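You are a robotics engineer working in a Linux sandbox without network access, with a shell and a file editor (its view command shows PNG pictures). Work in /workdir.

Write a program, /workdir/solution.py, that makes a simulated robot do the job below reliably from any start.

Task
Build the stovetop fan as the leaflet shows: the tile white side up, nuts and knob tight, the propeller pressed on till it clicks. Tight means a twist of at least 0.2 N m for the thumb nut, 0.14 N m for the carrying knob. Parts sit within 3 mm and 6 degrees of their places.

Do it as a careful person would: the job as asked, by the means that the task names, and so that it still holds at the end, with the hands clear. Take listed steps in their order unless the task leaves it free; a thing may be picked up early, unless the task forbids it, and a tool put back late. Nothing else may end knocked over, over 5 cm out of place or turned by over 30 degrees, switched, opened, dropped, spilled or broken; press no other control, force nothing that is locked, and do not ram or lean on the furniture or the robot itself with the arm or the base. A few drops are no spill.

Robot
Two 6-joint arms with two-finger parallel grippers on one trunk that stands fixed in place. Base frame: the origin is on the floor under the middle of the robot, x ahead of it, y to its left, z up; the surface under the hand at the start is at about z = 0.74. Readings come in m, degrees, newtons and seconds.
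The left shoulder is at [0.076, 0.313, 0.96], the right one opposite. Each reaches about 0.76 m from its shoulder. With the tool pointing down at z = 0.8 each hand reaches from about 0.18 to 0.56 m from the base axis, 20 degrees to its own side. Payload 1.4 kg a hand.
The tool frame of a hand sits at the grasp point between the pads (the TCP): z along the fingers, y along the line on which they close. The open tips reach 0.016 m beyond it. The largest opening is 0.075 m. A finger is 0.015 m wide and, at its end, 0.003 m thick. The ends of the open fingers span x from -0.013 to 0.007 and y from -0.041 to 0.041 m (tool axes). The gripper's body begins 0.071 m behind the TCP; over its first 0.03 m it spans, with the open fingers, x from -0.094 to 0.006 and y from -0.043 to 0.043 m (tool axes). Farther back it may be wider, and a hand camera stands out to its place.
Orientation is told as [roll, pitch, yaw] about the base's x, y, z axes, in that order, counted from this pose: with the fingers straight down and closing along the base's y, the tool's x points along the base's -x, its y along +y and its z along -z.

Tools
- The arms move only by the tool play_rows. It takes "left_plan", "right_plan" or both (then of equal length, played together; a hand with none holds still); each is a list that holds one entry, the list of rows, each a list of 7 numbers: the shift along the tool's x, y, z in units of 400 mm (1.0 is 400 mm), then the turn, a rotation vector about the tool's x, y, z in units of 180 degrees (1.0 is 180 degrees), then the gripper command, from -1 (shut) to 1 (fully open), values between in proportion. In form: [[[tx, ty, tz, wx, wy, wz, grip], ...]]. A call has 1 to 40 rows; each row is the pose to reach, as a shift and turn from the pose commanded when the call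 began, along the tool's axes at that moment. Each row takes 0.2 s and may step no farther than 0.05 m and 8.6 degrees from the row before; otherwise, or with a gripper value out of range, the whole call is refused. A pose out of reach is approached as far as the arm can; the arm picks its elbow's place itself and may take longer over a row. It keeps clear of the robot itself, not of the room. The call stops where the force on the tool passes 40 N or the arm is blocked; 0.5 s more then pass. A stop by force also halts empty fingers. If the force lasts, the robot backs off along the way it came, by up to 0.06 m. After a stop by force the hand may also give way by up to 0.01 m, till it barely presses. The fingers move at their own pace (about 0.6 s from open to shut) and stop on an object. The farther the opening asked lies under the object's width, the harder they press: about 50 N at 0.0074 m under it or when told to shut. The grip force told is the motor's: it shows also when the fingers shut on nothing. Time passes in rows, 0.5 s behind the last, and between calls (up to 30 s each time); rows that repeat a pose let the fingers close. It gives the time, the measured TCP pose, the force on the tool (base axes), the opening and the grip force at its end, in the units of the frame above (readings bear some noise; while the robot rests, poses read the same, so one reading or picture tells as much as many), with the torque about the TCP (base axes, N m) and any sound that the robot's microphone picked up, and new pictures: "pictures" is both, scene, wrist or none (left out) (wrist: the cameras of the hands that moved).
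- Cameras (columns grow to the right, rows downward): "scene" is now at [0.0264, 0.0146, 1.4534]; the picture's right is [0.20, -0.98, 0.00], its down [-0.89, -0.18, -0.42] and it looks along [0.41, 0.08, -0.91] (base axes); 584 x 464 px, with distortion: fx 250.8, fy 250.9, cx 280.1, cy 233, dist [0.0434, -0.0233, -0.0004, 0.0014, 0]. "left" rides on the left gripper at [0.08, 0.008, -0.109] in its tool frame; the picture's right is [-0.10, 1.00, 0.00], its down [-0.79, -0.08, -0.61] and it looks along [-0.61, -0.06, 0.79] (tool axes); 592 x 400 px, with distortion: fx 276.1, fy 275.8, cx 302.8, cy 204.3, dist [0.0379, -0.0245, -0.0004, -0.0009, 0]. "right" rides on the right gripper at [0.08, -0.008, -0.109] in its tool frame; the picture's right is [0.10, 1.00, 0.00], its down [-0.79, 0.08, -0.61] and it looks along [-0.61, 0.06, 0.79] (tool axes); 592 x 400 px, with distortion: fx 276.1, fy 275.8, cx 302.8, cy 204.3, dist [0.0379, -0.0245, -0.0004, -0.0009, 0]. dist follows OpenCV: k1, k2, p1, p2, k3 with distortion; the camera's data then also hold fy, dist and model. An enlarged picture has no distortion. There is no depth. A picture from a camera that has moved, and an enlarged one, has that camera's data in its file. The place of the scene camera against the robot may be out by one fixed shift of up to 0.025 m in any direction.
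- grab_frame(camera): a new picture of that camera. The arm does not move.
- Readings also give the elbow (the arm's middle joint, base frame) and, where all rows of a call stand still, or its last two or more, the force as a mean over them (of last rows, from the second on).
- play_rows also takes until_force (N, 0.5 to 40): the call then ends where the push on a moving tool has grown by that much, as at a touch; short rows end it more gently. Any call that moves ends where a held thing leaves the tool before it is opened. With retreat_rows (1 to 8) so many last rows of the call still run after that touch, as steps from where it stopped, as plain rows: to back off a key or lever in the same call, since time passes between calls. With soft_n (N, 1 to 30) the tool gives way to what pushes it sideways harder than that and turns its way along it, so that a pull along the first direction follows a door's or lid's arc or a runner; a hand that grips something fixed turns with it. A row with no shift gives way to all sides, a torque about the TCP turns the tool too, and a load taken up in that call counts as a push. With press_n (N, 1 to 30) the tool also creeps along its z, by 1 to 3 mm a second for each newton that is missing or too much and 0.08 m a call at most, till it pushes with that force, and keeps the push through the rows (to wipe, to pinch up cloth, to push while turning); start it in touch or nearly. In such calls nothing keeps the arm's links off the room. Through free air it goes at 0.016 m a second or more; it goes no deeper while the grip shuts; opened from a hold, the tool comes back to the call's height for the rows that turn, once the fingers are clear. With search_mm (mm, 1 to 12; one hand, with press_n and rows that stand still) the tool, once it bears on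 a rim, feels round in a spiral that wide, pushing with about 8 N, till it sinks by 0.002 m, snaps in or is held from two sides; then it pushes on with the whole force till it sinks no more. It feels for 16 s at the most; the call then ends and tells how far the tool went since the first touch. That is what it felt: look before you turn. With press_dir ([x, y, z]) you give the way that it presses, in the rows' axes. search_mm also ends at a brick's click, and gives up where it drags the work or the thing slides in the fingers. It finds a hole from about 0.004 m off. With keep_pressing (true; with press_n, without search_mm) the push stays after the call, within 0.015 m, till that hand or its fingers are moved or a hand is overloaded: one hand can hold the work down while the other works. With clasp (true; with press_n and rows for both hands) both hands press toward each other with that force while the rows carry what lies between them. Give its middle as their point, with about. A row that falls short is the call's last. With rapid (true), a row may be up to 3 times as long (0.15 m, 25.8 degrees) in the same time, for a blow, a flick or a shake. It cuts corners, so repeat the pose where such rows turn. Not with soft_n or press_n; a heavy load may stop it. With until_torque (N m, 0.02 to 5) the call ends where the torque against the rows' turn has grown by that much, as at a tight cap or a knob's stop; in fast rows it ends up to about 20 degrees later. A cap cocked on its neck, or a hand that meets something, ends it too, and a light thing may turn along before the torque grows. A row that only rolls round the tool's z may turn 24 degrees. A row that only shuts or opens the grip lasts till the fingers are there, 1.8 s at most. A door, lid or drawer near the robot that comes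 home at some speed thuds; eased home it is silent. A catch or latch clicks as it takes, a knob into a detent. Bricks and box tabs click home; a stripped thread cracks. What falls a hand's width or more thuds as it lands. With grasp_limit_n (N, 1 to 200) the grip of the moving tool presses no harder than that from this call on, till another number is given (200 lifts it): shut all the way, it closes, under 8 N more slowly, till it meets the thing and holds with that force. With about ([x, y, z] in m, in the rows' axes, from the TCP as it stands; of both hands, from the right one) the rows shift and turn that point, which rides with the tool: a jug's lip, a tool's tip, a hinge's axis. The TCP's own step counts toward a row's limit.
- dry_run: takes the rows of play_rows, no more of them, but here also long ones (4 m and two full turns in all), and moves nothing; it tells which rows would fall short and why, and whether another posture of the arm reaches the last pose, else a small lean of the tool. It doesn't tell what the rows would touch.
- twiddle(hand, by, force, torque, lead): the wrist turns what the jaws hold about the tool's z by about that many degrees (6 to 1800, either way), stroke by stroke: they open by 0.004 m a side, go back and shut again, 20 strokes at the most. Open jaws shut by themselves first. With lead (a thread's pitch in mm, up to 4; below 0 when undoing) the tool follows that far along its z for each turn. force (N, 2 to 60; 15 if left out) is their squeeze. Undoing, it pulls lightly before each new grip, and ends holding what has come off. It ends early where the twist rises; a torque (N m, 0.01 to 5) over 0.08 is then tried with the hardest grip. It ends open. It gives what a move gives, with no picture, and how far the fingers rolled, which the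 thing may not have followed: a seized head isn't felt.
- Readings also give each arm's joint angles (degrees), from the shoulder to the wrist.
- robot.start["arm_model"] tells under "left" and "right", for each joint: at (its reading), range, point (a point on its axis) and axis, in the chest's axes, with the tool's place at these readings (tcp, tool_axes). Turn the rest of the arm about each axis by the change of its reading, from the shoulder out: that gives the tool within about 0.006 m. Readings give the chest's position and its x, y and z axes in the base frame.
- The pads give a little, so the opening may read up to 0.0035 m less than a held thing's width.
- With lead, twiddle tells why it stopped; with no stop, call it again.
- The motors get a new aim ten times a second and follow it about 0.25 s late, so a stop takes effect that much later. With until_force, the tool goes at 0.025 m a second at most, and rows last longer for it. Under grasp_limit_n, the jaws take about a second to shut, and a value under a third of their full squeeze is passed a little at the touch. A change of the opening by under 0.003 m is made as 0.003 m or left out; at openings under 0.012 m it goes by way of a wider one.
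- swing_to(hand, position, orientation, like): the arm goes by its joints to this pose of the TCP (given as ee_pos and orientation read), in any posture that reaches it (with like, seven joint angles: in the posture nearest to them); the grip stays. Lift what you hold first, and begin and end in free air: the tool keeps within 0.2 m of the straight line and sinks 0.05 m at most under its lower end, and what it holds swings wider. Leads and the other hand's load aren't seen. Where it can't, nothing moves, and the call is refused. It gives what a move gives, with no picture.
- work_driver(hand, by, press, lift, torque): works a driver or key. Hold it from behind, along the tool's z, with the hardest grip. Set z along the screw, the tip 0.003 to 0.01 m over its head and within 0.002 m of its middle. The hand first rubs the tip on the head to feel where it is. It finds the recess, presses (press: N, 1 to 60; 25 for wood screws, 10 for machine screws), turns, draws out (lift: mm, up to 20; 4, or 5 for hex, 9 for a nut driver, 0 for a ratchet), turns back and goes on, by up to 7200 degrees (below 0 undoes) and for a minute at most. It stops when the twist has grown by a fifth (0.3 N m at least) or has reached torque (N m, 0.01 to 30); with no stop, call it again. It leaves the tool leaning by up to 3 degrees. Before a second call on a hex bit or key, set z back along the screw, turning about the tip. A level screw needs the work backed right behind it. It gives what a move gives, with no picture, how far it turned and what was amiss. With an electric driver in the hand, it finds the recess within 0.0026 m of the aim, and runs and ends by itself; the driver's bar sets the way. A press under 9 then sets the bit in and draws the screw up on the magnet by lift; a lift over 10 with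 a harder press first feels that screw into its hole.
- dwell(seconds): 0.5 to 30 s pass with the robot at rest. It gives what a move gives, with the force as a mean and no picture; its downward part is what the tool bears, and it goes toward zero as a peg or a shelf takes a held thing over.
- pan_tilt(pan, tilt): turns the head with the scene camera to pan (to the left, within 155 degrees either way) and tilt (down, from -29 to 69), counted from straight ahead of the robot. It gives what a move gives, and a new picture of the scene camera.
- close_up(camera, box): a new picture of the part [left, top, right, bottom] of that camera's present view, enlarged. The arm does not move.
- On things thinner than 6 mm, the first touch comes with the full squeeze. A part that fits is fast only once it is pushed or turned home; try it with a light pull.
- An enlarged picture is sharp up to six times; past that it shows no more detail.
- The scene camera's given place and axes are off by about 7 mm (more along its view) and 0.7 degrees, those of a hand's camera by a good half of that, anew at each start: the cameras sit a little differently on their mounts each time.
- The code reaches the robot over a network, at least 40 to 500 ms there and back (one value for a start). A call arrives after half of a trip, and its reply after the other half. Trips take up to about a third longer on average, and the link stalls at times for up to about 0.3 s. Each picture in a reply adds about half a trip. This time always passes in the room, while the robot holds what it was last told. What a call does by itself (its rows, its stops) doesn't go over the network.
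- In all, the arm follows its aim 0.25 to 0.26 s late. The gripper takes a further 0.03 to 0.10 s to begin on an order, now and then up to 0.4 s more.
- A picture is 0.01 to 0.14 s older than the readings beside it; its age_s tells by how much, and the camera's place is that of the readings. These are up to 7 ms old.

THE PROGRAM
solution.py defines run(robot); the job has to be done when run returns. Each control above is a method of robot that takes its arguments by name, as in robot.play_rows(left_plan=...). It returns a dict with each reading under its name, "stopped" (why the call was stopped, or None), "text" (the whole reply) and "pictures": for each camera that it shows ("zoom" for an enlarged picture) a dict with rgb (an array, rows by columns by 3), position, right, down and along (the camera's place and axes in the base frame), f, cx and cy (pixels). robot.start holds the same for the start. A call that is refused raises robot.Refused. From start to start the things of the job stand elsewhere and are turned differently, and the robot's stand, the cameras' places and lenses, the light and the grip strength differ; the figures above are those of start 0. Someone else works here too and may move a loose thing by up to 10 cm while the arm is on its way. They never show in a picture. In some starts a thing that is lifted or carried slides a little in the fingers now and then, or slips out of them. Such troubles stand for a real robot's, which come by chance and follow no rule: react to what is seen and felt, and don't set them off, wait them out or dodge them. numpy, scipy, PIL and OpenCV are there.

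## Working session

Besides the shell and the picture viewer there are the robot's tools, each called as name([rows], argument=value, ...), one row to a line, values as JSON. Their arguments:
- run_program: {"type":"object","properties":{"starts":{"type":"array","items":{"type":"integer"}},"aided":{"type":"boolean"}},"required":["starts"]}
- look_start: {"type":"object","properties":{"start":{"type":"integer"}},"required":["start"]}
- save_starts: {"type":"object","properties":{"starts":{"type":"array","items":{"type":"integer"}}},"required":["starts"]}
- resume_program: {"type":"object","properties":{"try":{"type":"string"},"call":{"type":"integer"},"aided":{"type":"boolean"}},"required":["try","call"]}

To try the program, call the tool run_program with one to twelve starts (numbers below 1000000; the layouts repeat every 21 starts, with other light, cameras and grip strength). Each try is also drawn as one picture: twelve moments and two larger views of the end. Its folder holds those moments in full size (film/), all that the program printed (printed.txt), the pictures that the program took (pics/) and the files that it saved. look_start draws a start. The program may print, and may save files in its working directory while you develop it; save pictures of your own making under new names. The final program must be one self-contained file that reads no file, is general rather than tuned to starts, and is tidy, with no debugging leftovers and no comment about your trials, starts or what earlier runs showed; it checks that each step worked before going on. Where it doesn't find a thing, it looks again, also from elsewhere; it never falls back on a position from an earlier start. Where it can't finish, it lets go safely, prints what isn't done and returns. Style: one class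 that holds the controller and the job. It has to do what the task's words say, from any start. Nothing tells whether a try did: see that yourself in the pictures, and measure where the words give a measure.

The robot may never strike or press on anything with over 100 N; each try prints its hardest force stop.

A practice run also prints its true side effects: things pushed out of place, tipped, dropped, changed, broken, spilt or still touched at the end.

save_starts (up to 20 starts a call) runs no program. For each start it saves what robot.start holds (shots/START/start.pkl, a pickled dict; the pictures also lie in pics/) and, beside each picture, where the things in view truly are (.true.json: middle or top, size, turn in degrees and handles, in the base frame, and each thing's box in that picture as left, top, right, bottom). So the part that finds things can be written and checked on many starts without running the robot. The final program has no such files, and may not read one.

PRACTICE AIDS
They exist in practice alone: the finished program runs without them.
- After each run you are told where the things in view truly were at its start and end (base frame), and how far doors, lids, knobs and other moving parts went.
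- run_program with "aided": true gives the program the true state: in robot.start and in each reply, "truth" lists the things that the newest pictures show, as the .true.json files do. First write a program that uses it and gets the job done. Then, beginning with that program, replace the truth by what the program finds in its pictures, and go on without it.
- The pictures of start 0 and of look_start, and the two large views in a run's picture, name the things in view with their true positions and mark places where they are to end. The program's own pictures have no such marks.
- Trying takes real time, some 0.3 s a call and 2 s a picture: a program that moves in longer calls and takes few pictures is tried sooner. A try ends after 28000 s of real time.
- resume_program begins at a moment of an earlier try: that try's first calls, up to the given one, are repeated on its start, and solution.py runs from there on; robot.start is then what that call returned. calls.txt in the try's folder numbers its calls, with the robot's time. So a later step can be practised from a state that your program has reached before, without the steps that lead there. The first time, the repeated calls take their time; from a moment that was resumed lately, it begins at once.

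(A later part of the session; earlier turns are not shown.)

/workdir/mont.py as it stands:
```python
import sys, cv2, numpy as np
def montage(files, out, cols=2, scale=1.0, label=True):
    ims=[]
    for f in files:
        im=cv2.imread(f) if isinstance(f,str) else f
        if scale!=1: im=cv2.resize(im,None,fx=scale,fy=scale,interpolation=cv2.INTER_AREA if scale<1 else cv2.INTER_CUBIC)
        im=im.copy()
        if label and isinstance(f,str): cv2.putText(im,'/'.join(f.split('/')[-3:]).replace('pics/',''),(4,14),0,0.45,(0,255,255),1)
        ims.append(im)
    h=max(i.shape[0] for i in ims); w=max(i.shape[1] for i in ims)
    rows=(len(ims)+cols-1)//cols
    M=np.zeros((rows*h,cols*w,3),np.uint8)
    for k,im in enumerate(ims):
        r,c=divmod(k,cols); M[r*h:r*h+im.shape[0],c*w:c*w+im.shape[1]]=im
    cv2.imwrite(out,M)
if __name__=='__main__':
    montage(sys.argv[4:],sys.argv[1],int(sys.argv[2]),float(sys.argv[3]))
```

```bash
cd /workdir && cat src/o_a_screwing.py src/o_z_pressing.py src/p_job.py
```

```text
    # ------------------------------------------------------------ nuts and knob

    def sweep(self, arm, part, seat):
        """The tool's poses on the fan along the longest stroke in which it has room to turn the part on."""
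        best = []
        for tilt in (0, 10):
            ways = [Way(arm.side, azimuth % 360, tilt) for azimuth in range(720, 0, -SWEEP_STEP)]
            efforts = dict(self.efforts(part, self.foot.pose @ seat, set(ways), 3, part.kind.width + 8))
            for easy, run in itertools.groupby(ways, lambda way: efforts.get(way, 99) - tilt < 30):
                run = list(run)
                if easy:
                    best = max(best, run[max(0, len(run) // 2 - 12):][:25], key=len)
        return [seat @ grasp(part.kind, way) for way in best]

    def twist(self, arm):
        """The torque with which the tool turns something on, the wrist's own friction included."""
        return -arm.torque @ self.tool(arm)[:3, 2]

    def straddle(self, arm, part, tool):
        """Centres the open fingers on a part of the fan; the tool's pose is given on the fan."""
        for _ in range(4):
            self.look_at_fan(arm, apply(tool, part.kind.pad))
            goal = self.foot.pose @ tool
            if np.linalg.norm(apply(goal, part.kind.pad) - apply(self.tool(arm), part.kind.pad)) < 1.8:
                break
            self.nudge(arm, goal, part.kind.pad, np.diag([1, 1, 1, .5, .5, .2]), False)

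    def run_down(self, arm, part, sweep, strokes):
        """Turns the part with so many strokes of a light grip, or till it begins to resist."""
        wide, light = part.kind.width + 8, part.width - 2
        path = [self.joints(arm, self.foot.pose @ tool) for tool in sweep]
        for _ in range(strokes):
            back = self.lead(arm, path[::-1], 1)
            forth = self.lead(arm, path[1:], 1, path[0], back[-1])
            part.height -= descent(sweep)
            self.insist(arm, [arm.aim, *back, back[-1], back[-1], *forth],
                        [wide] * (len(back) + 2) + [light] * (len(forth) + 1))
            if self.twist(arm) > RESISTING:
                part.height = 0
                break
        self.let_go(arm, wide)

    def tighten(self, arm, part, sweep, torque):
        """One stroke in small steps, with a hard grip that also presses the fan to the table. It ends
        at the torque, or where the fingers or the fan slip."""
        self.follow(arm, [self.joints(arm, self.foot.pose @ tool) for tool in sweep[::-1]], 1, False)
        self.straddle(arm, part, sweep[0])
        self.grip(arm, 0)
        if abs(arm.width - part.kind.width) > 4:
            raise Setback(f"the fingers do not hold the {part.name}")
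        tool, last, twists, turned, strained = self.tool(arm), arm.q, [0, 0], 0, 0
        axis = shift(*apply(tool, part.kind.pad))
        self.bear(arm, -PRESS * Z, part.kind.pad)
        self.insist(arm, self.lead(arm, [last] * 3, 1))
        while turned < SWEEP_STEP * (len(sweep) - 1) and strained < 22:
            if np.mean(twists[-2:]) > torque or twists[-1] > torque + .06:
                break
            step = np.clip(25 * (torque - max(twists[-1], part.twist)), 1.5, 9)
            turned, strained = turned + step, (strained + step) * (max(twists[-2:]) > RESISTING)
            q = self.joints(arm, axis @ turn(Z, -turned) @ inv(axis) @ tool)
            self.bear(arm, -PRESS * Z, part.kind.pad)
            self.insist(arm, self.lead(arm, [q], 1, last, arm.aim))
            last = q
            twists.append(self.twist(arm))
        part.twist = max(np.convolve(twists, [.5, .5]).max(), max(twists) - .06)
        self.let_go(arm, part.kind.width + 8)

    def screw_down(self, part, seat, torque):
        """Runs a part that sits on its stud down the thread, and tightens it. Gives the arm that did it."""
        fan = self.foot
        arm, sweep = max(((arm, self.sweep(arm, part, seat @ shift(z=2.5))) for arm in self.arms.values()),
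                         key=lambda choice: len(choice[1]))
        if len(sweep) < 5:
            raise Setback(f"there is no room to turn the {part.name}")
        self.park(self.other(arm))
        self.grip(arm, part.kind.width + 8)
        self.travel(arm, fan.pose @ shift(z=22) @ sweep[-1])
        self.look_at_fan(arm, seat[:3, 3], 15)
        self.slide(arm, fan.pose @ sweep[-1], free=False)
        while part.height - .35 > descent(sweep):
            self.look_at_fan(arm, seat[:3, 3])
            self.run_down(arm, part, sweep, int(min(part.height - .35, 2) / descent(sweep)))
        for _ in range(int(3 / descent(sweep))):
            if part.twist < torque - .05:
                self.look_at_fan(arm, seat[:3, 3])
                self.tighten(arm, part, sweep, torque)
        tight, part.twist = part.twist >= torque - .05, min(part.twist, torque - .1)
        self.slide(arm, shift(z=25) @ self.tool(arm))
        if not tight:
            raise Setback(f"the {part.name} does not get tight")
        return arm
    # ------------------------------------------------------------ the propeller

    def shove(self, goal):
        """Slides the fan over the table to this pose, by its fins or else by its plate, unless it is about there."""
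        fan, off = self.foot, to_twist(inv(self.foot.pose) @ goal)
        if np.hypot(*off[:2]) < 35 and abs(off[5]) < 15:
            return
        part, seat = (self.block, self.seats["block"]) if "block" in self.seats else (fan, np.eye(4))
        ways = [way for way in self.ways(part, (0, 20)) if part is fan or way.azimuth % 180]
        ways = [way for way in self.usable(part, fan.pose @ seat, ways, 2, 100)
                if joint_margin(self.joints(self.arms[way.side], goal @ seat @ grasp(part.kind, way))) > 8]
        if not ways:
            raise Setback("no hand can move the fan")
        arm, tool = self.arms[ways[0].side], seat @ grasp(part.kind, ways[0])
        self.park(self.other(arm))
        self.grip(arm, OPEN)
        self.travel(arm, fan.pose @ shift(z=50) @ tool)
        self.look_at_fan(arm, apply(tool, part.kind.pad), 15)
        self.slide(arm, fan.pose @ tool, free=False)
        self.straddle(arm, part, tool)
        self.grip(arm, 0)
        self.slide(arm, upright(goal, fan.pose[2, 3]) @ inv(upright(fan.pose)) @ self.tool(arm), .3, False)
        fan.pose = upright(self.tool(arm) @ inv(tool), fan.pose[2, 3])
        self.let_go(arm, OPEN)
        self.slide(arm, shift(z=50) @ self.tool(arm))
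        self.look_at_fan(arm, apply(tool, part.kind.pad), 15)

    def brace(self, arm, seat):
        """Grips the fins from behind, in line with this seat."""
        fan, block = self.foot, self.block
        tools = [shift(0, 18, seat[2, 3]) @ pointing(-90, tilt) @ shift(*-block.kind.pad) for tilt in (80, 70, 60)]
        tool = max(tools, key=lambda tool: min(10, joint_margin(self.joints(arm, fan.pose @ tool))))
        self.grip(arm, OPEN)
        self.travel(arm, fan.pose @ shift(y=40) @ tool)
        self.look_at_fan(arm, tool[:3, 3], 15)
        self.slide(arm, fan.pose @ tool, free=False)
        self.straddle(arm, block, tool)
        self.grip(arm, 0)
        if abs(arm.width - block.kind.width) > 5:
            raise Setback("the fingers do not hold the fins")

    def thread_on(self, arm, seat, rise):
        """Steers the held part onto its shaft, as far as it slides freely. The joints that bear no
        weight advance it most surely."""
        point, pushes = arm.load.in_hand[:3, 3], 0
        self.slide(arm, self.hand_for(arm, seat @ shift(z=rise + 7)))
        for _ in range(50):
            x, y, z = self.watch(arm, seat)[:3, 3]
            pushes += z < rise - 1.5
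            if z < 3.5 or pushes > 5:
                return z
            axes = (self.foot.pose @ seat)[:3, :3]
            weights = np.diag([1, 1, .5, .4, .4, .2]) @ np.kron(np.eye(2), axes.T)
            if np.hypot(x, y) < .9 + max(0, z - rise - 3) / 2 or pushes:
                goal = shift(*-axes @ [x, y + .5 * bool(pushes), 4]) @ self.tool(arm)
                self.nudge(arm, goal, point, weights, z > rise + 4, [1, 0, 0, bool(pushes), 1, 1])
            else:
                self.nudge(arm, self.hand_for(arm, seat @ shift(z=max(z, rise + 2.5))), point, weights)
        raise Setback(f"the {arm.load.name} does not go on its shaft")

    def squeeze(self, stances, force):
        """Both hands push toward each other along the fan's axis, from these joint angles."""
        plans = {}
        for arm, sign in ((self.front, 1), (self.rear, -1)):
            self.bear(arm, sign * force * self.foot.pose[:3, 1] - 2 * Z, [0, 0, 10])
            aim = within_limits(stances[arm.side] + self.allowance(arm, arm.q))
            plans[arm.side + "_plan"] = [self.rows(arm, [*np.linspace(arm.aim, aim, 9)[1:], aim, aim], [0] * 10)]
            arm.aim = aim
        reply = self.call("play_rows", **plans)
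        if reply["stopped"]:
            for arm in self.arms.values():
                arm.aim = arm.q
        return reply

    def press_on(self, part, seat):
        """One hand holds the fins, and the other presses the part on its shaft, harder and harder till it clicks."""
        fan, front, rear = self.foot, self.front, self.rear
        self.bring(part, seat, 12, (-10, -20), [front.side])
        self.post(rear, apply(seat, [0, 0, 16]), (25, 35, 15), (40,), 290)
        self.enlist(self.head, apply(seat, [0, 0, 16]))
        self.watch(front, seat, 15)
        self.thread_on(front, seat, 11.8)
        fan.pose, self.viewers = rear.fan, []
        self.brace(rear, seat)
        stances = {side: arm.q for side, arm in self.arms.items()}
        for force in range(4, 57, 4):
            reply = self.squeeze(stances, force)
            if reply.get("heard") or reply["stopped"]:
                break
        for share in (.5, 0):
            self.squeeze(stances, force * share)
        if not reply.get("heard"):
            raise Setback(f"the {part.name} does not click")
        self.release(front, part.kind.opening)
        self.let_go(rear, OPEN)
        for arm in (front, rear):
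            self.slide(arm, self.tool(arm) @ shift(z=-40))
        self.park(rear)
        return front
    # ------------------------------------------------------------ the job

    def get_ready(self):
        """Finds out where the cameras and the tools truly are, and where the parts lie."""
        for arm in self.arms.values():
            self.find_mount(arm)
        self.cameras["scene"] = make_picture(self.call("pan_tilt", pan=0, tilt=55)["pictures"]["scene"])
        self.survey()
        if self.foot.pose is None:
            self.search(self.foot)
        self.calibrate()
        self.survey()

    def choose(self, name):
        """The loose part of that name that lies on the fan already, or else nearest to it."""
        return min((part for part in self.parts if part.name == name),
                   key=lambda part: np.inf if part.pose is None else np.linalg.norm((part.pose - self.foot.pose)[:2, 3]))

    def review(self, part, seat, travel):
        """After a setback: looks whether a part that was let go on the fan, or is lost, sits in its place."""
        seat = seat @ shift(z=travel / 2)
        error = self.measure(None, part, seat)
        part.pose = None if error is None else self.foot.pose @ seat @ error
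        part.fitted = error is not None and is_seated(part.kind, error, travel / 2)

    def fit(self, name, seat, place, *details, torque=0, site=SITE):
        """Places a part of that name by the given means, tightens it if it has a thread, checks it, and
        counts it to the fan from then on."""
        fan, part, arm, travel = self.foot, self.choose(name), None, THREAD if torque else 0
        if part.fitted or part.pose is None:
            self.review(part, seat, travel)
        if not part.fitted:
            self.shove(site)
            self.make_ready(part)
            self.fallen.add(name)
            part.height, part.twist = travel, 0
            arm = place(part, seat @ shift(z=travel), *details)
            if torque:
                self.confirm(arm, part, seat @ shift(z=travel))
        if torque:
            arm = self.screw_down(part, seat, torque)
        self.seats[name] = self.confirm(arm, part, seat)
        fan.shape = union(fan.shape, moved(part.shape, self.seats[name]))
        self.parts = [other for other in self.parts if other is not part]

    def steps(self):
        """The leaflet's steps, by name."""
        def spacer(x):
            self.fit("spacer", shift(x, 0, 74), self.insert, 29, (0, 10, 20))

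        def nut(x):
            self.fit("nut", shift(x, 0, 90.6), self.insert, 6.4, (30, 35, 40), SIDES, 2.5, torque=.43)

        return {
            "finding the parts": self.get_ready,
            "the foot": self.set_up_foot,
            "the thermometer": lambda: self.fit("thermometer", shift(0, -58, 8), self.lean_in, 5, (35, 40), 7, 1, -Y),
            "the tile": lambda: self.fit("tile", shift(0, 0, 73.4), self.lean_in, 2.9, (0, 10, 20), 4.5, -3.5),
            "the first spacer": lambda: spacer(60),
            "the second spacer": lambda: spacer(-60),
            "the finned block": lambda: self.fit("block", shift(0, 0, 84), self.insert, 19, (0, 10, 20), [self.rear.side]),
            "the first thumb nut": lambda: nut(-60),
            "the second thumb nut": lambda: nut(60),
            "the knob": lambda: self.fit("knob", self.seats["block"] @ shift(z=91.5), self.insert, 3.2, (0, 10),
                                         SIDES, 2.5, torque=.34),
            "the motor": lambda: self.fit("motor", self.seats["block"] @ shift(0, -26.4, 39.6), self.slot_in, 28.2, (40, 45)),
            "the propeller": lambda: self.fit("propeller", self.seats["motor"] @ shift(0, -31.5, 15) @ turn(X, 90),
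                                              self.press_on, site=ABEAM),
        }

    def free_hands(self):
        """Puts down what the hands hold, and draws them back."""
        self.viewers = []
        for arm in self.arms.values():
            part = arm.load
            self.ease(arm)
            if part is not None and arm.width < 3:
                part.pose, part.hand, arm.load, arm.sag = None, None, None, arm.bare_sag
        for arm in sorted(self.arms.values(), key=lambda arm: arm.load is None):
            if arm.load is not None:
                self.slide(arm, shift(*35 * (self.tool(arm) @ arm.load.in_hand)[:3, 2]) @ self.tool(arm), free=False)
            elif self.room(arm)(arm.q) < 20 or self.tool(arm)[2, 3] < TABLE + 120:
                self.grip(arm, min(OPEN, arm.width + 12))
                self.withdraw(arm)
        for arm in self.arms.values():
            if arm.load is not None:
                self.park(self.other(arm))
                self.put(arm.load, self.plan_hop(arm.load, [arm.load.way])[1])

    def attempt(self, task):
        """Does a task; after a setback, frees the hands, looks round and tries again. Tells whether it worked."""
        for attempt in range(8):
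            try:
                if attempt:
                    self.free_hands()
                    self.survey()
                task()
                return True
            except (Setback, self.robot.Refused) as setback:
                print(f"setback: {setback}")
        return False

    def clear_away(self):
        self.free_hands()
        for arm in self.arms.values():
            self.park(arm)

    def build(self):
        left = self.steps()
        for name, step in list(left.items()):
            if not self.attempt(step):
                break
            del left[name]
        self.attempt(self.clear_away)
        print("not done: " + ", ".join(left) if left else "the fan is built")


def run(robot):
    FanBuilder(robot).build()
```

```bash
cd /workdir && cat devlib.py dev_a.py mk.sh ed.py && cat tmp/sinks.py && nproc
```

```text
import pickle,os
np.set_printoptions(precision=2,suppress=True,linewidth=200)
def truth_pose(t):
    n=t['name'].split()[-1]; c=np.array(t['centre'])*1000
    return standing(c[0],c[1],t['yaw'])@shift(*{'foot':(0,18.5,0),'block':(0,3.5,0),'motor':(0,21.5,0)}.get(n,(0,0,0)))
def small(p): return {k:(np.clip(np.rint(v),0,255).astype(np.uint8) if k=='image' else v) for k,v in p.items() if isinstance(k,str)}
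def draw(pic,shape,pose,blockers=(),g=.7,a=None):
    if a is None: a=cv2.LUT(cv2.cvtColor(cv2.convertScaleAbs(pic['image']),cv2.COLOR_RGB2BGR),(255*(np.arange(256)/255.)**g).astype(np.uint8))
    e=visible_edges(shape,pose,pic,blockers)
    if len(e['index']):
      e['spread']=np.hypot(.6,.15*e['scale']);e['offset'],e['merit']=edge_candidates(pic,e,4);gap,tr=match_edges(e,e['pixel'],e['spread'])
      for u,t in zip(e['pixel'],tr): cv2.circle(a,tuple(np.rint(u*16).astype(int)),12,(0,255,0) if t>.4 else (0,0,255),-1,cv2.LINE_AA,4)
    return a
class Spy:
    """wraps the robot: counts calls, logs"""
    def __init__(s,robot,n=0): s._r=robot;s.n=n;s.start=robot.start;s.Refused=robot.Refused;s.t=0;s.truth=None;s.log=open('log.txt','w',buffering=1)
    def __getattr__(s,name):
        f=getattr(s._r,name)
        def g(**k):
            s.n+=1;r=f(**k);s.t=r.get('time',s.t);s.last=r
            if r.get('truth'): s.truth=r['truth']
            odd=[x for x in r if not x.startswith(('taken','left_','right_','chest','head','time','stopped','text','pictures','truth')) and 'times; it has' not in x and 'joints allow' not in x]
            if odd: L('ODD',name,{x:r[x] for x in odd})
            if r.get('stopped') or name in('twiddle',) or 'press_n' in k: L(name,{a:b for a,b in k.items() if 'plan' not in a},'->',' | '.join(l for l in r['text'].split('\n') if not l.startswith(('left_','right_','chest','head','time','left joints','right joints')))[:600])
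            return r
        return g
SPY=None
def L(*a):
    print(f'[{SPY.n} {SPY.t:.0f}s]',*a,file=SPY.log)
_search,_fit=search_pose,fit_pose
def named(shape): return next((n+'-'*i for n in LYING for i,k in enumerate(LYING[n]) if k.shape is shape),'fan' if len(shape['point'])>300 else 'fing')
DEPTH=[0];FITS=[]
def record(shape,pictures,blockers,pose,q,guess):
    d=to_twist(inv(guess)@pose);L(f'  fit {named(shape)} q={q:.2f} at',pose[:3,3],f'yaw {heading(pose[:3,0]):.1f} tilt {angle_between(pose[:3,2],Z):.1f} d',d)
    os.makedirs('fits',exist_ok=True)
    for i,p in enumerate(pictures): cv2.imwrite(f'fits/{SPY.n:04d}_{named(shape)}{i}.jpg',draw(p,shape,pose,blockers),[1,88])
    if q<.5 and len(FITS)<150: FITS.append(dict(n=SPY.n,name=named(shape),shape=shape,pose=pose,q=q,blockers=blockers,guess=guess,pics=[dict(small(p),image=cv2.imencode('.jpg',small(p)['image'],[1,97])[1]) for p in pictures]))
def search_pose(shape,guesses,pictures,stiffness,blockers=(),*a,**k):
    DEPTH[0]+=1;pose,q=_search(shape,guesses,pictures,stiffness,blockers,*a,**k);DEPTH[0]-=1
    record(shape,pictures,blockers,pose,q,guesses[len(guesses)//2]);return pose,q
def fit_pose(shape,pose0,pictures,stiffness,blockers=(),*a,**k):
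    pose,q=_fit(shape,pose0,pictures,stiffness,blockers,*a,**k)
    if not DEPTH[0]: record(shape,pictures,blockers,pose,q,pose0)
    return pose,q
_follow=FanBuilder.follow;MV=[]
def follow(s,arm,path,*a,**k):
    q0=arm.q;s0=arm.sag;r=_follow(s,arm,path,*a,**k);e=arm.q-path[-1];MV.append((SPY.n,arm.side,q0,[q0,*path][-2],path[-1],arm.q,s0,arm.strain,arm.load.name if arm.load else '',a,k))
    L(f'    mv {arm.side[0]} {arm.load.name if arm.load else ""} d',np.round(path[-1]-q0,1),'err',e,'mm',np.round((forward(arm.side,arm.q)-forward(arm.side,path[-1]))[:3,3],1),'F',arm.force,'sag',np.round(arm.sag,1));return r
FanBuilder.follow=follow
_watch=FanBuilder.watch
def watch(s,arm,seat,*a,**k):
    r=_watch(s,arm,seat,*a,**k);L('WATCH',arm.load.name,r[:3,3],'tilt',np.round(np.degrees(r[:2,2]),1),f'yaw {heading(r[:3,0]):.1f} q {arm.load.clarity:.2f} fan',np.round(s.foot.pose[:3,3],1),np.round(np.degrees(s.foot.pose[2,:2]),1));return r
FanBuilder.watch=watch
def part(b,name): return next(p for p in b.parts if p.name==name)
def begin(robot,ck=None):
    global SPY
    SPY=Spy(robot)
    if ck is None: return FanBuilder(SPY)
    b=FanBuilder.__new__(FanBuilder);d=pickle.load(open('/workdir/runs/'+ck,'rb'));SPY.n=d.pop('_n');b.__dict__.update(d);b.robot=SPY
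    for p in b.parts:
        p.kind=LYING[p.name][getattr(p,"lie",0)]
        if hasattr(p,'way'): p.way=Way(*p.way)
        if p is not b.foot or len(b.parts)==11: p.shape=p.kind.shape
    if not hasattr(b,'seats'): b.seats={'block':shift(-.8,0,84),'motor':shift(-.4,-25.5,123.6)}
    if not hasattr(b,'block'): b.block=SimpleNamespace(name='block',kind=KINDS['block'],shape=KINDS['block'].shape,pose=None,hand=None,fitted=True)
    if not hasattr(b,"fallen"): b.fallen=set()
    if not hasattr(b,'viewers'): b.viewers=[];b.head=SimpleNamespace(side='scene')
    b.block.kind=KINDS['block']
    if hasattr(b.block,'way'): b.block.way=Way(*b.block.way)
    for a in b.arms.values():
        if not hasattr(a,'looks'): a.looks=1
        if not hasattr(a,'strain'): a.strain=np.zeros(6)
    return b
def save(b,name):
    d={k:v for k,v in b.__dict__.items() if k!='robot'};d['_n']=SPY.n;d['cameras']={n:{k:v for k,v in c.items() if k in('pose','f','centre','size')} for n,c in b.cameras.items()}
    for p in b.parts: p.lie=next((i for i,k in enumerate(LYING[p.name]) if k is p.kind),0)
    W=[(p,p.way) for p in b.parts+[b.block] if hasattr(p,'way')]
    for p,w in W: p.way=tuple(w)
    pickle.dump(d,open(f'{name}.pkl','wb'))
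    for p,w in W: p.way=w
    L('checkpoint',name)
def guarded(f):
    def run(robot):
        import traceback
        try: f(robot)
        except Exception as e: L(traceback.format_exc());print('EXC',repr(e)[:200])
        pickle.dump(FITS,open('fits.pkl','wb'));pickle.dump(KD,open('kd.pkl','wb'));pickle.dump(MV,open('mv.pkl','wb'))
    return run
def stereo(b,arms,t,guess,tag=''):
    pics=[];keep=b.foot.pose
    for a in arms:
        b.foot.pose=keep
        p=b.look_at_fan(a,guess[:3,3],15 if not hasattr(a,'seen') else 4);a.seen=1
        pics.append(dict(p,pose=keep@inv(b.foot.pose)@p['pose']))
    b.foot.pose=keep
    P,q=fit_pose(t.shape,keep@guess,pics,leeway([5,5,5,5,5,5]),b.blockers([t]),3)
    R=inv(keep)@P;L('STEREO',tag,R[:3,3],'tilt',np.round(np.degrees(R[:2,2]),1),f'yaw {heading(R[:3,0]):.1f} q {q:.2f}');return R
def snap(b,o,pt,r=22):
    pic=b.zoom(o.side,apply(b.foot.pose,[pt]),r);cv2.imwrite(f'side{SPY.n:04d}.png',(255*(pic['image'][::-1,::-1,::-1].clip(0,255)/255)**.7).astype(np.uint8))
_send=FanBuilder.send;KD=[]
def send(s,arm,aims,*a,**k):
    r=_send(s,arm,aims,*a,**k);KD.append((SPY.n,arm.side,arm.aim,arm.q,arm.force,arm.torque,arm.load.name if arm.load else '',SPY.last.get(arm.side+'_grasp_force'),arm.width));return r
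FanBuilder.send=send
_measure=FanBuilder.measure
def measure(s,arm,p,seat):
    r=_measure(s,arm,p,seat);L('MEASURE',p.name,None if r is None else to_twist(r));return r
FanBuilder.measure=measure
_pick=FanBuilder.pick
def pick(s,p,way):
    L('PICK',p.name,tuple(way),p.pose[:2,3]);return _pick(s,p,way)
FanBuilder.pick=pick
def trace(name):
    f=getattr(FanBuilder,name)
    def g(s,*a,**k):
        L(name.upper(),*[x.name for x in a if hasattr(x,'kind')]);return f(s,*a,**k)
    setattr(FanBuilder,name,g)
for n in('tip_over','examine','make_reachable','draw_nearer','search','review','brace'): trace(n)
_squeeze=FanBuilder.squeeze
def squeeze(s,st,force):
    r=_squeeze(s,st,force);L('SQUEEZE',force,r.get('heard'),s.front.force,s.rear.force,np.round(apply(inv(s.tool(s.rear)),s.tool(s.front)[:3,3]),1));return r
FanBuilder.squeeze=squeeze
def print(*a,**k):
    import builtins
    if SPY and str(a[0]).startswith('setback'): L(*a)
    else: builtins.print(*a,**k)

_twist=FanBuilder.twist;TW=[]
def twist(s,arm):
    r=_twist(s,arm);TW.append(r);return r
FanBuilder.twist=twist
def logged(name):
    f=getattr(FanBuilder,name)
    def g(s,arm,p,sw,*a):
        TW.clear();r=f(s,arm,p,sw,*a);L(name.upper(),arm.side,len(sw),a,round(p.twist,2),'T',np.array(TW),'fan',s.foot.pose[:2,3],f'{heading(s.foot.pose[:3,0]):.1f} hand',to_twist(inv(s.foot.pose@sw[-1])@s.tool(arm))[[0,1,2,5]]);return r
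    setattr(FanBuilder,name,g)
logged('run_down');logged('tighten')

def tru(b,tag=''):
    if not b.robot.start.get('truth'): return
    b.call('grab_frame',camera='scene')
    foot=next((t for t in SPY.truth if t['name'].endswith('foot')),None)
    if foot is None: return
    F=truth_pose(foot);o=[]
    for t in SPY.truth:
        c=apply(inv(F),np.array(t['centre'])*1000)
        if np.linalg.norm(c[:2])<100 and t is not foot: o.append(f"{t['name'].split()[-1][:5]} {c[0]:.0f},{c[1]:.0f},{c[2]:.0f} y{wrap(t['yaw']-foot['yaw']):.0f} t{t['tilt']}")
    L('TRUE',tag,foot['centre'],foot['yaw'],' | '.join(o))
def whole(b,first=0,last=99):
    import time
    steps=list(b.steps().items())
    for k,(name,step) in enumerate(steps):
        if not first<=k<=last: continue
        L('STEP',k,name,f'cpu {time.process_time():.0f}')
        ok=b.attempt(step)
        tru(b,name)
        if k==0 and ok: L('offsets',[a.offsets for a in b.arms.values()],[p.name for p in b.parts if p.pose is None])
        if not ok: print('FAILED',name);L('FAILED',name);break
        save(b,f's{k}')
    else: print('DONE');L('DONE',f'cpu {time.process_time():.0f}')
    if last==99: b.attempt(b.clear_away);tru(b,'end')
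def knock(b,p,target):
    """dev only: tips an upright or lying part so that it lies as target"""
    import copy
    cur=p.kind
    # rotate cur's frame about Z so that a forward quarter turn gives target (up to yaw)
    for yaw in range(0,360,90):
        R=turn(Y,90)@turn(Z,yaw)@cur.rest@inv(target.rest)
        if R[2,2]>.97: break
    else: raise Exception('no quarter turn')
    k=tipped(KINDS[p.name],turn(Z,yaw)@cur.rest,target,cur.period if cur.period<360 else 360)
    if cur.onto is None: k.floor=cur.floor
    b.lay(p,k,p.pose@cur.rest@inv(k.rest));b.tip_over(p)
@guarded
def run(robot):
    whole(begin(robot))
#!/bin/bash
cd /workdir; python3 - "$@" <<'P'
import sys,glob
parts=[open(f).read().rstrip('\n') for f in sorted(glob.glob('src/*.py'))]
out=''
for p in parts: out+=('' if not out else '\n\n' if p.startswith('    ') else '\n\n\n')+p
open('built.py','w').write(out+'\n')
for f in sys.argv[1:]: out+='\n\n\n'+open(f).read()
open('solution.py','w').write(out.rstrip('\n')+'\n')
P
def sub(f,a,b,c=1):
    f=f if '.' in f else next(__import__('glob').iglob(f'src/{f}_*.py'))
    s=open(f).read(); assert a in s,(f,a); open(f,'w').write(s.replace(a,b) if c==0 else s.replace(a,b,c))
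def setfn(f,name,new):
    """replace the def called name (method or function) by new text"""
    import re
    f=f if '.' in f else next(__import__('glob').iglob(f'src/{f}_*.py'))
    s=open(f).read();m=re.search(r'^( *)def '+name+r'\(',s,re.M);assert m,(f,name);ind=m.group(1)
    e=re.search(r'\n+(?= {0,%d}\S)'%len(ind),s[m.end():]);end=m.end()+e.start() if e else len(s.rstrip('\n'))
    new=new.strip('\n')
    open(f,'w').write(s[:m.start()]+new+s[end:] if new else s[:m.start()].rstrip('\n')+s[end:])
import re,sys,glob,numpy as np
name=sys.argv[2]
for d in sorted(glob.glob(f'runs/{sys.argv[1]}_start*'),key=lambda d:int(d.split('start')[1])):
    L=open(d+'/log.txt').read().split('\n');pend=False;step=None;row=[]
    for l in L+['[0 0s] STEP 99']:
        m=re.match(r'\[(\d+) (\d+)s\] STEP (\d+)',l)
        p=re.search(r"PICK \w+ \('(\w)\w+', (\d+), (-?\d+)",l)
        if m or p or 'setback' in l:
            if row: print(d.split('_')[1][5:],'st',step,way,' '.join(row))
            row=[]
            if m: step=m[3]
            if p: way=f'{p[1]}{p[2]}/{p[3]}'
        if re.search(r'mv . '+name+r' d \[ ?-?0\.0* +[\d.]+ +-?0\.0* +-?0\.0* +-?0\.0* +-?0\.0* *\]',l) and float(re.findall(r'-?[\d.]+',l.split(' d ')[1])[1])>1: pend=True
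        if 'WATCH '+name in l and pend:
            v=[float(x) for x in re.findall(r'-?[\d.]+',l.split('WATCH '+name)[1])[:3]];pend=False
            row.append(f'({v[0]:.1f},{v[1]:.1f},{v[2]:.1f})')
2
```

```bash
cd /workdir && cat mock.py && cat st.py && cat tmp/disc.py && ls runs | tail -30
```

```text
"""kinematic mock of the whole job: perfect vision, no friction; reports setbacks, hops, clipping, clearances"""
import json,glob,sys,time,traceback
exec(open('built.py').read())
np.set_printoptions(precision=1,suppress=True,linewidth=200)
def truth_pose(t):
    n=t['name'].split()[-1]; c=np.array(t['centre'])*1000
    return standing(c[0],c[1],t['yaw'])@shift(*{'foot':(0,18.5,0),'block':(0,3.5,0),'motor':(0,21.5,0)}.get(n,(0,0,0)))
def things(s): return json.load(open(glob.glob(f'shots/{s}/pics/*scene*.true.json')[0]))['things']
def play(q): return np.zeros(6)
def fit_pose(shape,pose,*a,**k): return pose,.9
def search_pose(shape,guesses,*a,**k): return guesses[len(guesses)//2],.9
def pocket_evidence(shape,pose,*a): return 5*(np.allclose(pose,B.block.pose))
import pickle
class Rob:
    class Refused(Exception): pass
class Mock(FanBuilder):
    def __init__(s,start,seed=0):
        global B;B=s
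        r=Rob();r.start=pickle.load(open(f'shots/{start}/start.pkl','rb'));super().__init__(r)
        s.hist=[];s.rowsn=0;s.R=np.random.default_rng(start*100+seed);s.minroom=(99,);s.mingap=(999,);s.clip=(0,);s.name=''
        T=things(start);s.true={}
        for name in KINDS:
            for p,t in zip([p for p in s.parts if p.name==name],[t for t in T if t['name'].split()[-1]==name]): p.true=truth_pose(t)
        s.leaf=next((t for t in T if 'leaflet' in t['name']),None)
    def call(s,*a,**k): return {'stopped':None,'heard':'snap'}
    def get_ready(s):
        for side,a in s.arms.items():
            a.offsets=s.R.normal(0,1,6)*[.6,.4,.6,1.8,1.3,3.5];a.q=a.aim=s.joints(a,shift(200,300*SIDES[side],950)@pointing(0,10))
        c=s.cameras['scene'];c['pose']=shift(26,0,1460)@turn(Y,55+90)@turn(Z,-90)
        s.clutter=[]
        if s.leaf is not None:
            t=s.leaf;P=standing(t['centre'][0]*1000,t['centre'][1]*1000,t['yaw']);h=np.array(t['size'][:2])*500
            s.clutter=moved(solid(rectangle(-h[0],h[0],-h[1],h[1]),0,300),P)['solids']
        s.survey();s.calibrate()
    def survey(s,*a):
        for a in s.arms.values(): s.park(a)
        for p in s.parts:
            if p.pose is None: p.pose=shift(*s.R.normal(0,[6,4,0]))@p.true;p.rough=True
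    def adjust(s): pass
    def draw_nearer(s,p,*a): s.hist+=[p.name[:3]+':DRAG','>'];super().draw_nearer(p,*a)
    def zoom(s,name,*a): return s.camera(name)
    def sight(s,p,name,*a,**k):
        if getattr(p,'rough',0) and name!='scene': p.pose=p.true;p.rough=False
        return True
    def send(s,arm,aims,openings=None,**o):
        s.rowsn+=len(aims)+3
        arm.aim=aims[-1];arm.q=aims[-1]-s.allowance(arm,aims[-1]-s.allowance(arm,aims[-1]-s.allowance(arm,aims[-1])))
        if openings:
            arm.opening=openings[-1];arm.width=openings[-1] or getattr(s,'want',20)
        o=s.other(arm);ob=arm_balls(o.side,o.q+o.offsets,BODY)
        for q in aims[::3]: s.mingap=min(s.mingap,(round(gap(arm_balls(arm.side,q+arm.offsets,BODY),ob)),s.name))
    def follow(s,arm,path,*a,**k):
        e=max(np.linalg.norm((forward(arm.side,within_limits(q))-forward(arm.side,q))[:3,3]) for q in path)
        s.clip=max(s.clip,(round(e),s.name,sys._getframe(2).f_code.co_name));super().follow(arm,path,*a,**k);arm.sag=np.zeros(6)
    def slide(s,arm,goal,*a,**k):
        super().slide(arm,goal,*a,**k);e=np.linalg.norm((s.tool(arm)-goal)[:3,3]);s.clip=max(s.clip,(round(e),s.name,sys._getframe(1).f_code.co_name))
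    def pick(s,part,way):
        s.want=part.kind.width;s.hist.append(f'{part.name[:3]}:{way.side[0]}{way.azimuth:.0f}/{way.tilt}');super().pick(part,way)
    def brace(s,*a): s.want=49.8;super().brace(*a)
    def put(s,part,pose): s.hist.append(f'>({pose[0,3]:.0f},{pose[1,3]:.0f})');super().put(part,pose)
    def twist(s,arm): return .5*(sys._getframe(1).f_code.co_name=="tighten")
    def squeeze(s,*a): return {'stopped':None,'heard':'snap'}
    def lean_in(s,part,seat,*a):
        r=super().lean_in(part,seat,*a);return r
def job(st,seed=0,first=0,last=99):
    b=Mock(st,seed);t=time.time();out=[]
    for k,(name,step) in enumerate(b.steps().items()):
        if k>last: break
        b.name=name.split()[-1]+str(k)
        try: step()
        except Setback as e:
            b.hist.append(f'!!{b.name}: {e} @'+'/'.join(f.name for f in traceback.extract_tb(e.__traceback__)[-4:-1]));break
    else:
        try: b.clear_away()
        except Setback as e: b.hist.append(f'!!end: {e}')
    print(st,getattr(b,'front',b.head).side[0],f'cpu{time.time()-t:.0f} gap{b.mingap} clip{b.clip}',*[h for i,h in enumerate(b.hist) if VERB or h[0] in '>!' or b.hist[(i+1)%len(b.hist)][0]=='>'],flush=True);return b
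VERB=0
if __name__=='__main__':
    from multiprocessing import Pool
    def f(a): job(*a)
    with Pool(2) as p: p.map(f,[(int(s),0) for s in (sys.argv[1:] or range(21))],1)
"""per step: time, picks, sinks, watches, setbacks"""
import re,sys,glob
for d in sorted(glob.glob(f'runs/{sys.argv[1]}_start*'),key=lambda d:int(d.split('start')[1])):
    L=open(d+'/log.txt').read().split('\n');o=[];cur=None
    for l in L:
        m=re.match(r'\[(\d+) (\d+)s\] STEP (\d+)',l)
        if m: cur=dict(k=int(m[3]),s=0,w=0,b=0,p=0,way='');o.append(cur)
        elif cur:
            if re.search(r'mv . \w+ d \[ ?-?0\.0* +[\d.]+ +-?0\.0* +-?0\.0* +-?0\.0* +-?0\.0* *\]',l) and float(re.findall(r'-?[\d.]+',l.split(' d ')[1])[1])>1: cur['s']+=1
            cur['w']+='WATCH' in l;cur['b']+='setback' in l
            m=re.search(r"PICK \w+ \('(\w)\w+', (\d+), (-?\d+)",l)
            if m: cur['p']+=1;cur['way']=m[1]+m[3]
    print(d.split('_')[1].ljust(8),' '.join(f"{c['k']}:{c['way']}/{c['s']}/{c['w']}{'!'*c['b']}".ljust(12) for c in o if c['k']>=2))
import pickle,sys
exec(open('built.py').read())
np.set_printoptions(precision=2,suppress=True,linewidth=200)
exec(open('devlib.py').read().split('def draw(')[1].split('class Spy')[0].join(['def draw(','']))
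from mont import montage
ims=[]
names=sys.argv[1:]
for s in (1,3,5,8):
    S=pickle.load(open(f'runs/070_start{s}/shots.pkl','rb'))
    for x in S:
        if names and x['name'] not in names: continue
        if s==1 and x['name']=='block' and x['k']==1: x['k']=1
        pic=dict(x['pic'],image=x['pic']['image'].astype(np.float32))
        eye=pic['pose'][:3,3];K=LYING[x['name']]
        p0=apply(x['pose'],K[x['k']].middle);fits=[]
        for kind in K:
            point=eye+(p0-eye)*(TABLE+kind.middle[2]-eye[2])/(p0[2]-eye[2])
            guesses=[shift(*point)@turn(Z,yaw)@shift(*-kind.middle) for yaw in np.arange(0,max(kind.period,1),8 if kind.size>50 else 12)]
            pose,q=search_pose(kind.shape,guesses,[pic],leeway([50,50,4,.5,.5,10]),(),reach=8+kind.size/4,tries=8,level=TABLE)
            fits.append((q,pose))
        qs=np.array([f[0] for f in fits])
        print(s,x['name'],x['k'],x['cam'],qs,'OK' if qs.argmax()==x['k'] else 'WRONG',f"{qs[x['k']]-np.delete(qs,x['k']).max():.2f}",np.array([f[1][2,3]-TABLE for f in fits]))
        a=draw(pic,K[x['k']].shape,fits[x['k']][1]);h,w=a.shape[:2];a=a[:,(w-h)//2:(w+h)//2];ims.append(cv2.resize(a,(380,380)))
montage(ims,'tmp/disc.png',4)
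068_start8
068_start9
069_start0
069_start1
069_start12
069_start16
069_start17
069_start18
069_start2
069_start4
069_start5
069_start7
069_start8
069_start9
070_start1
070_start3
070_start5
070_start8
071_start0
071_start1
071_start10
071_start11
071_start2
071_start3
071_start4
071_start5
071_start6
071_start7
071_start8
071_start9
```

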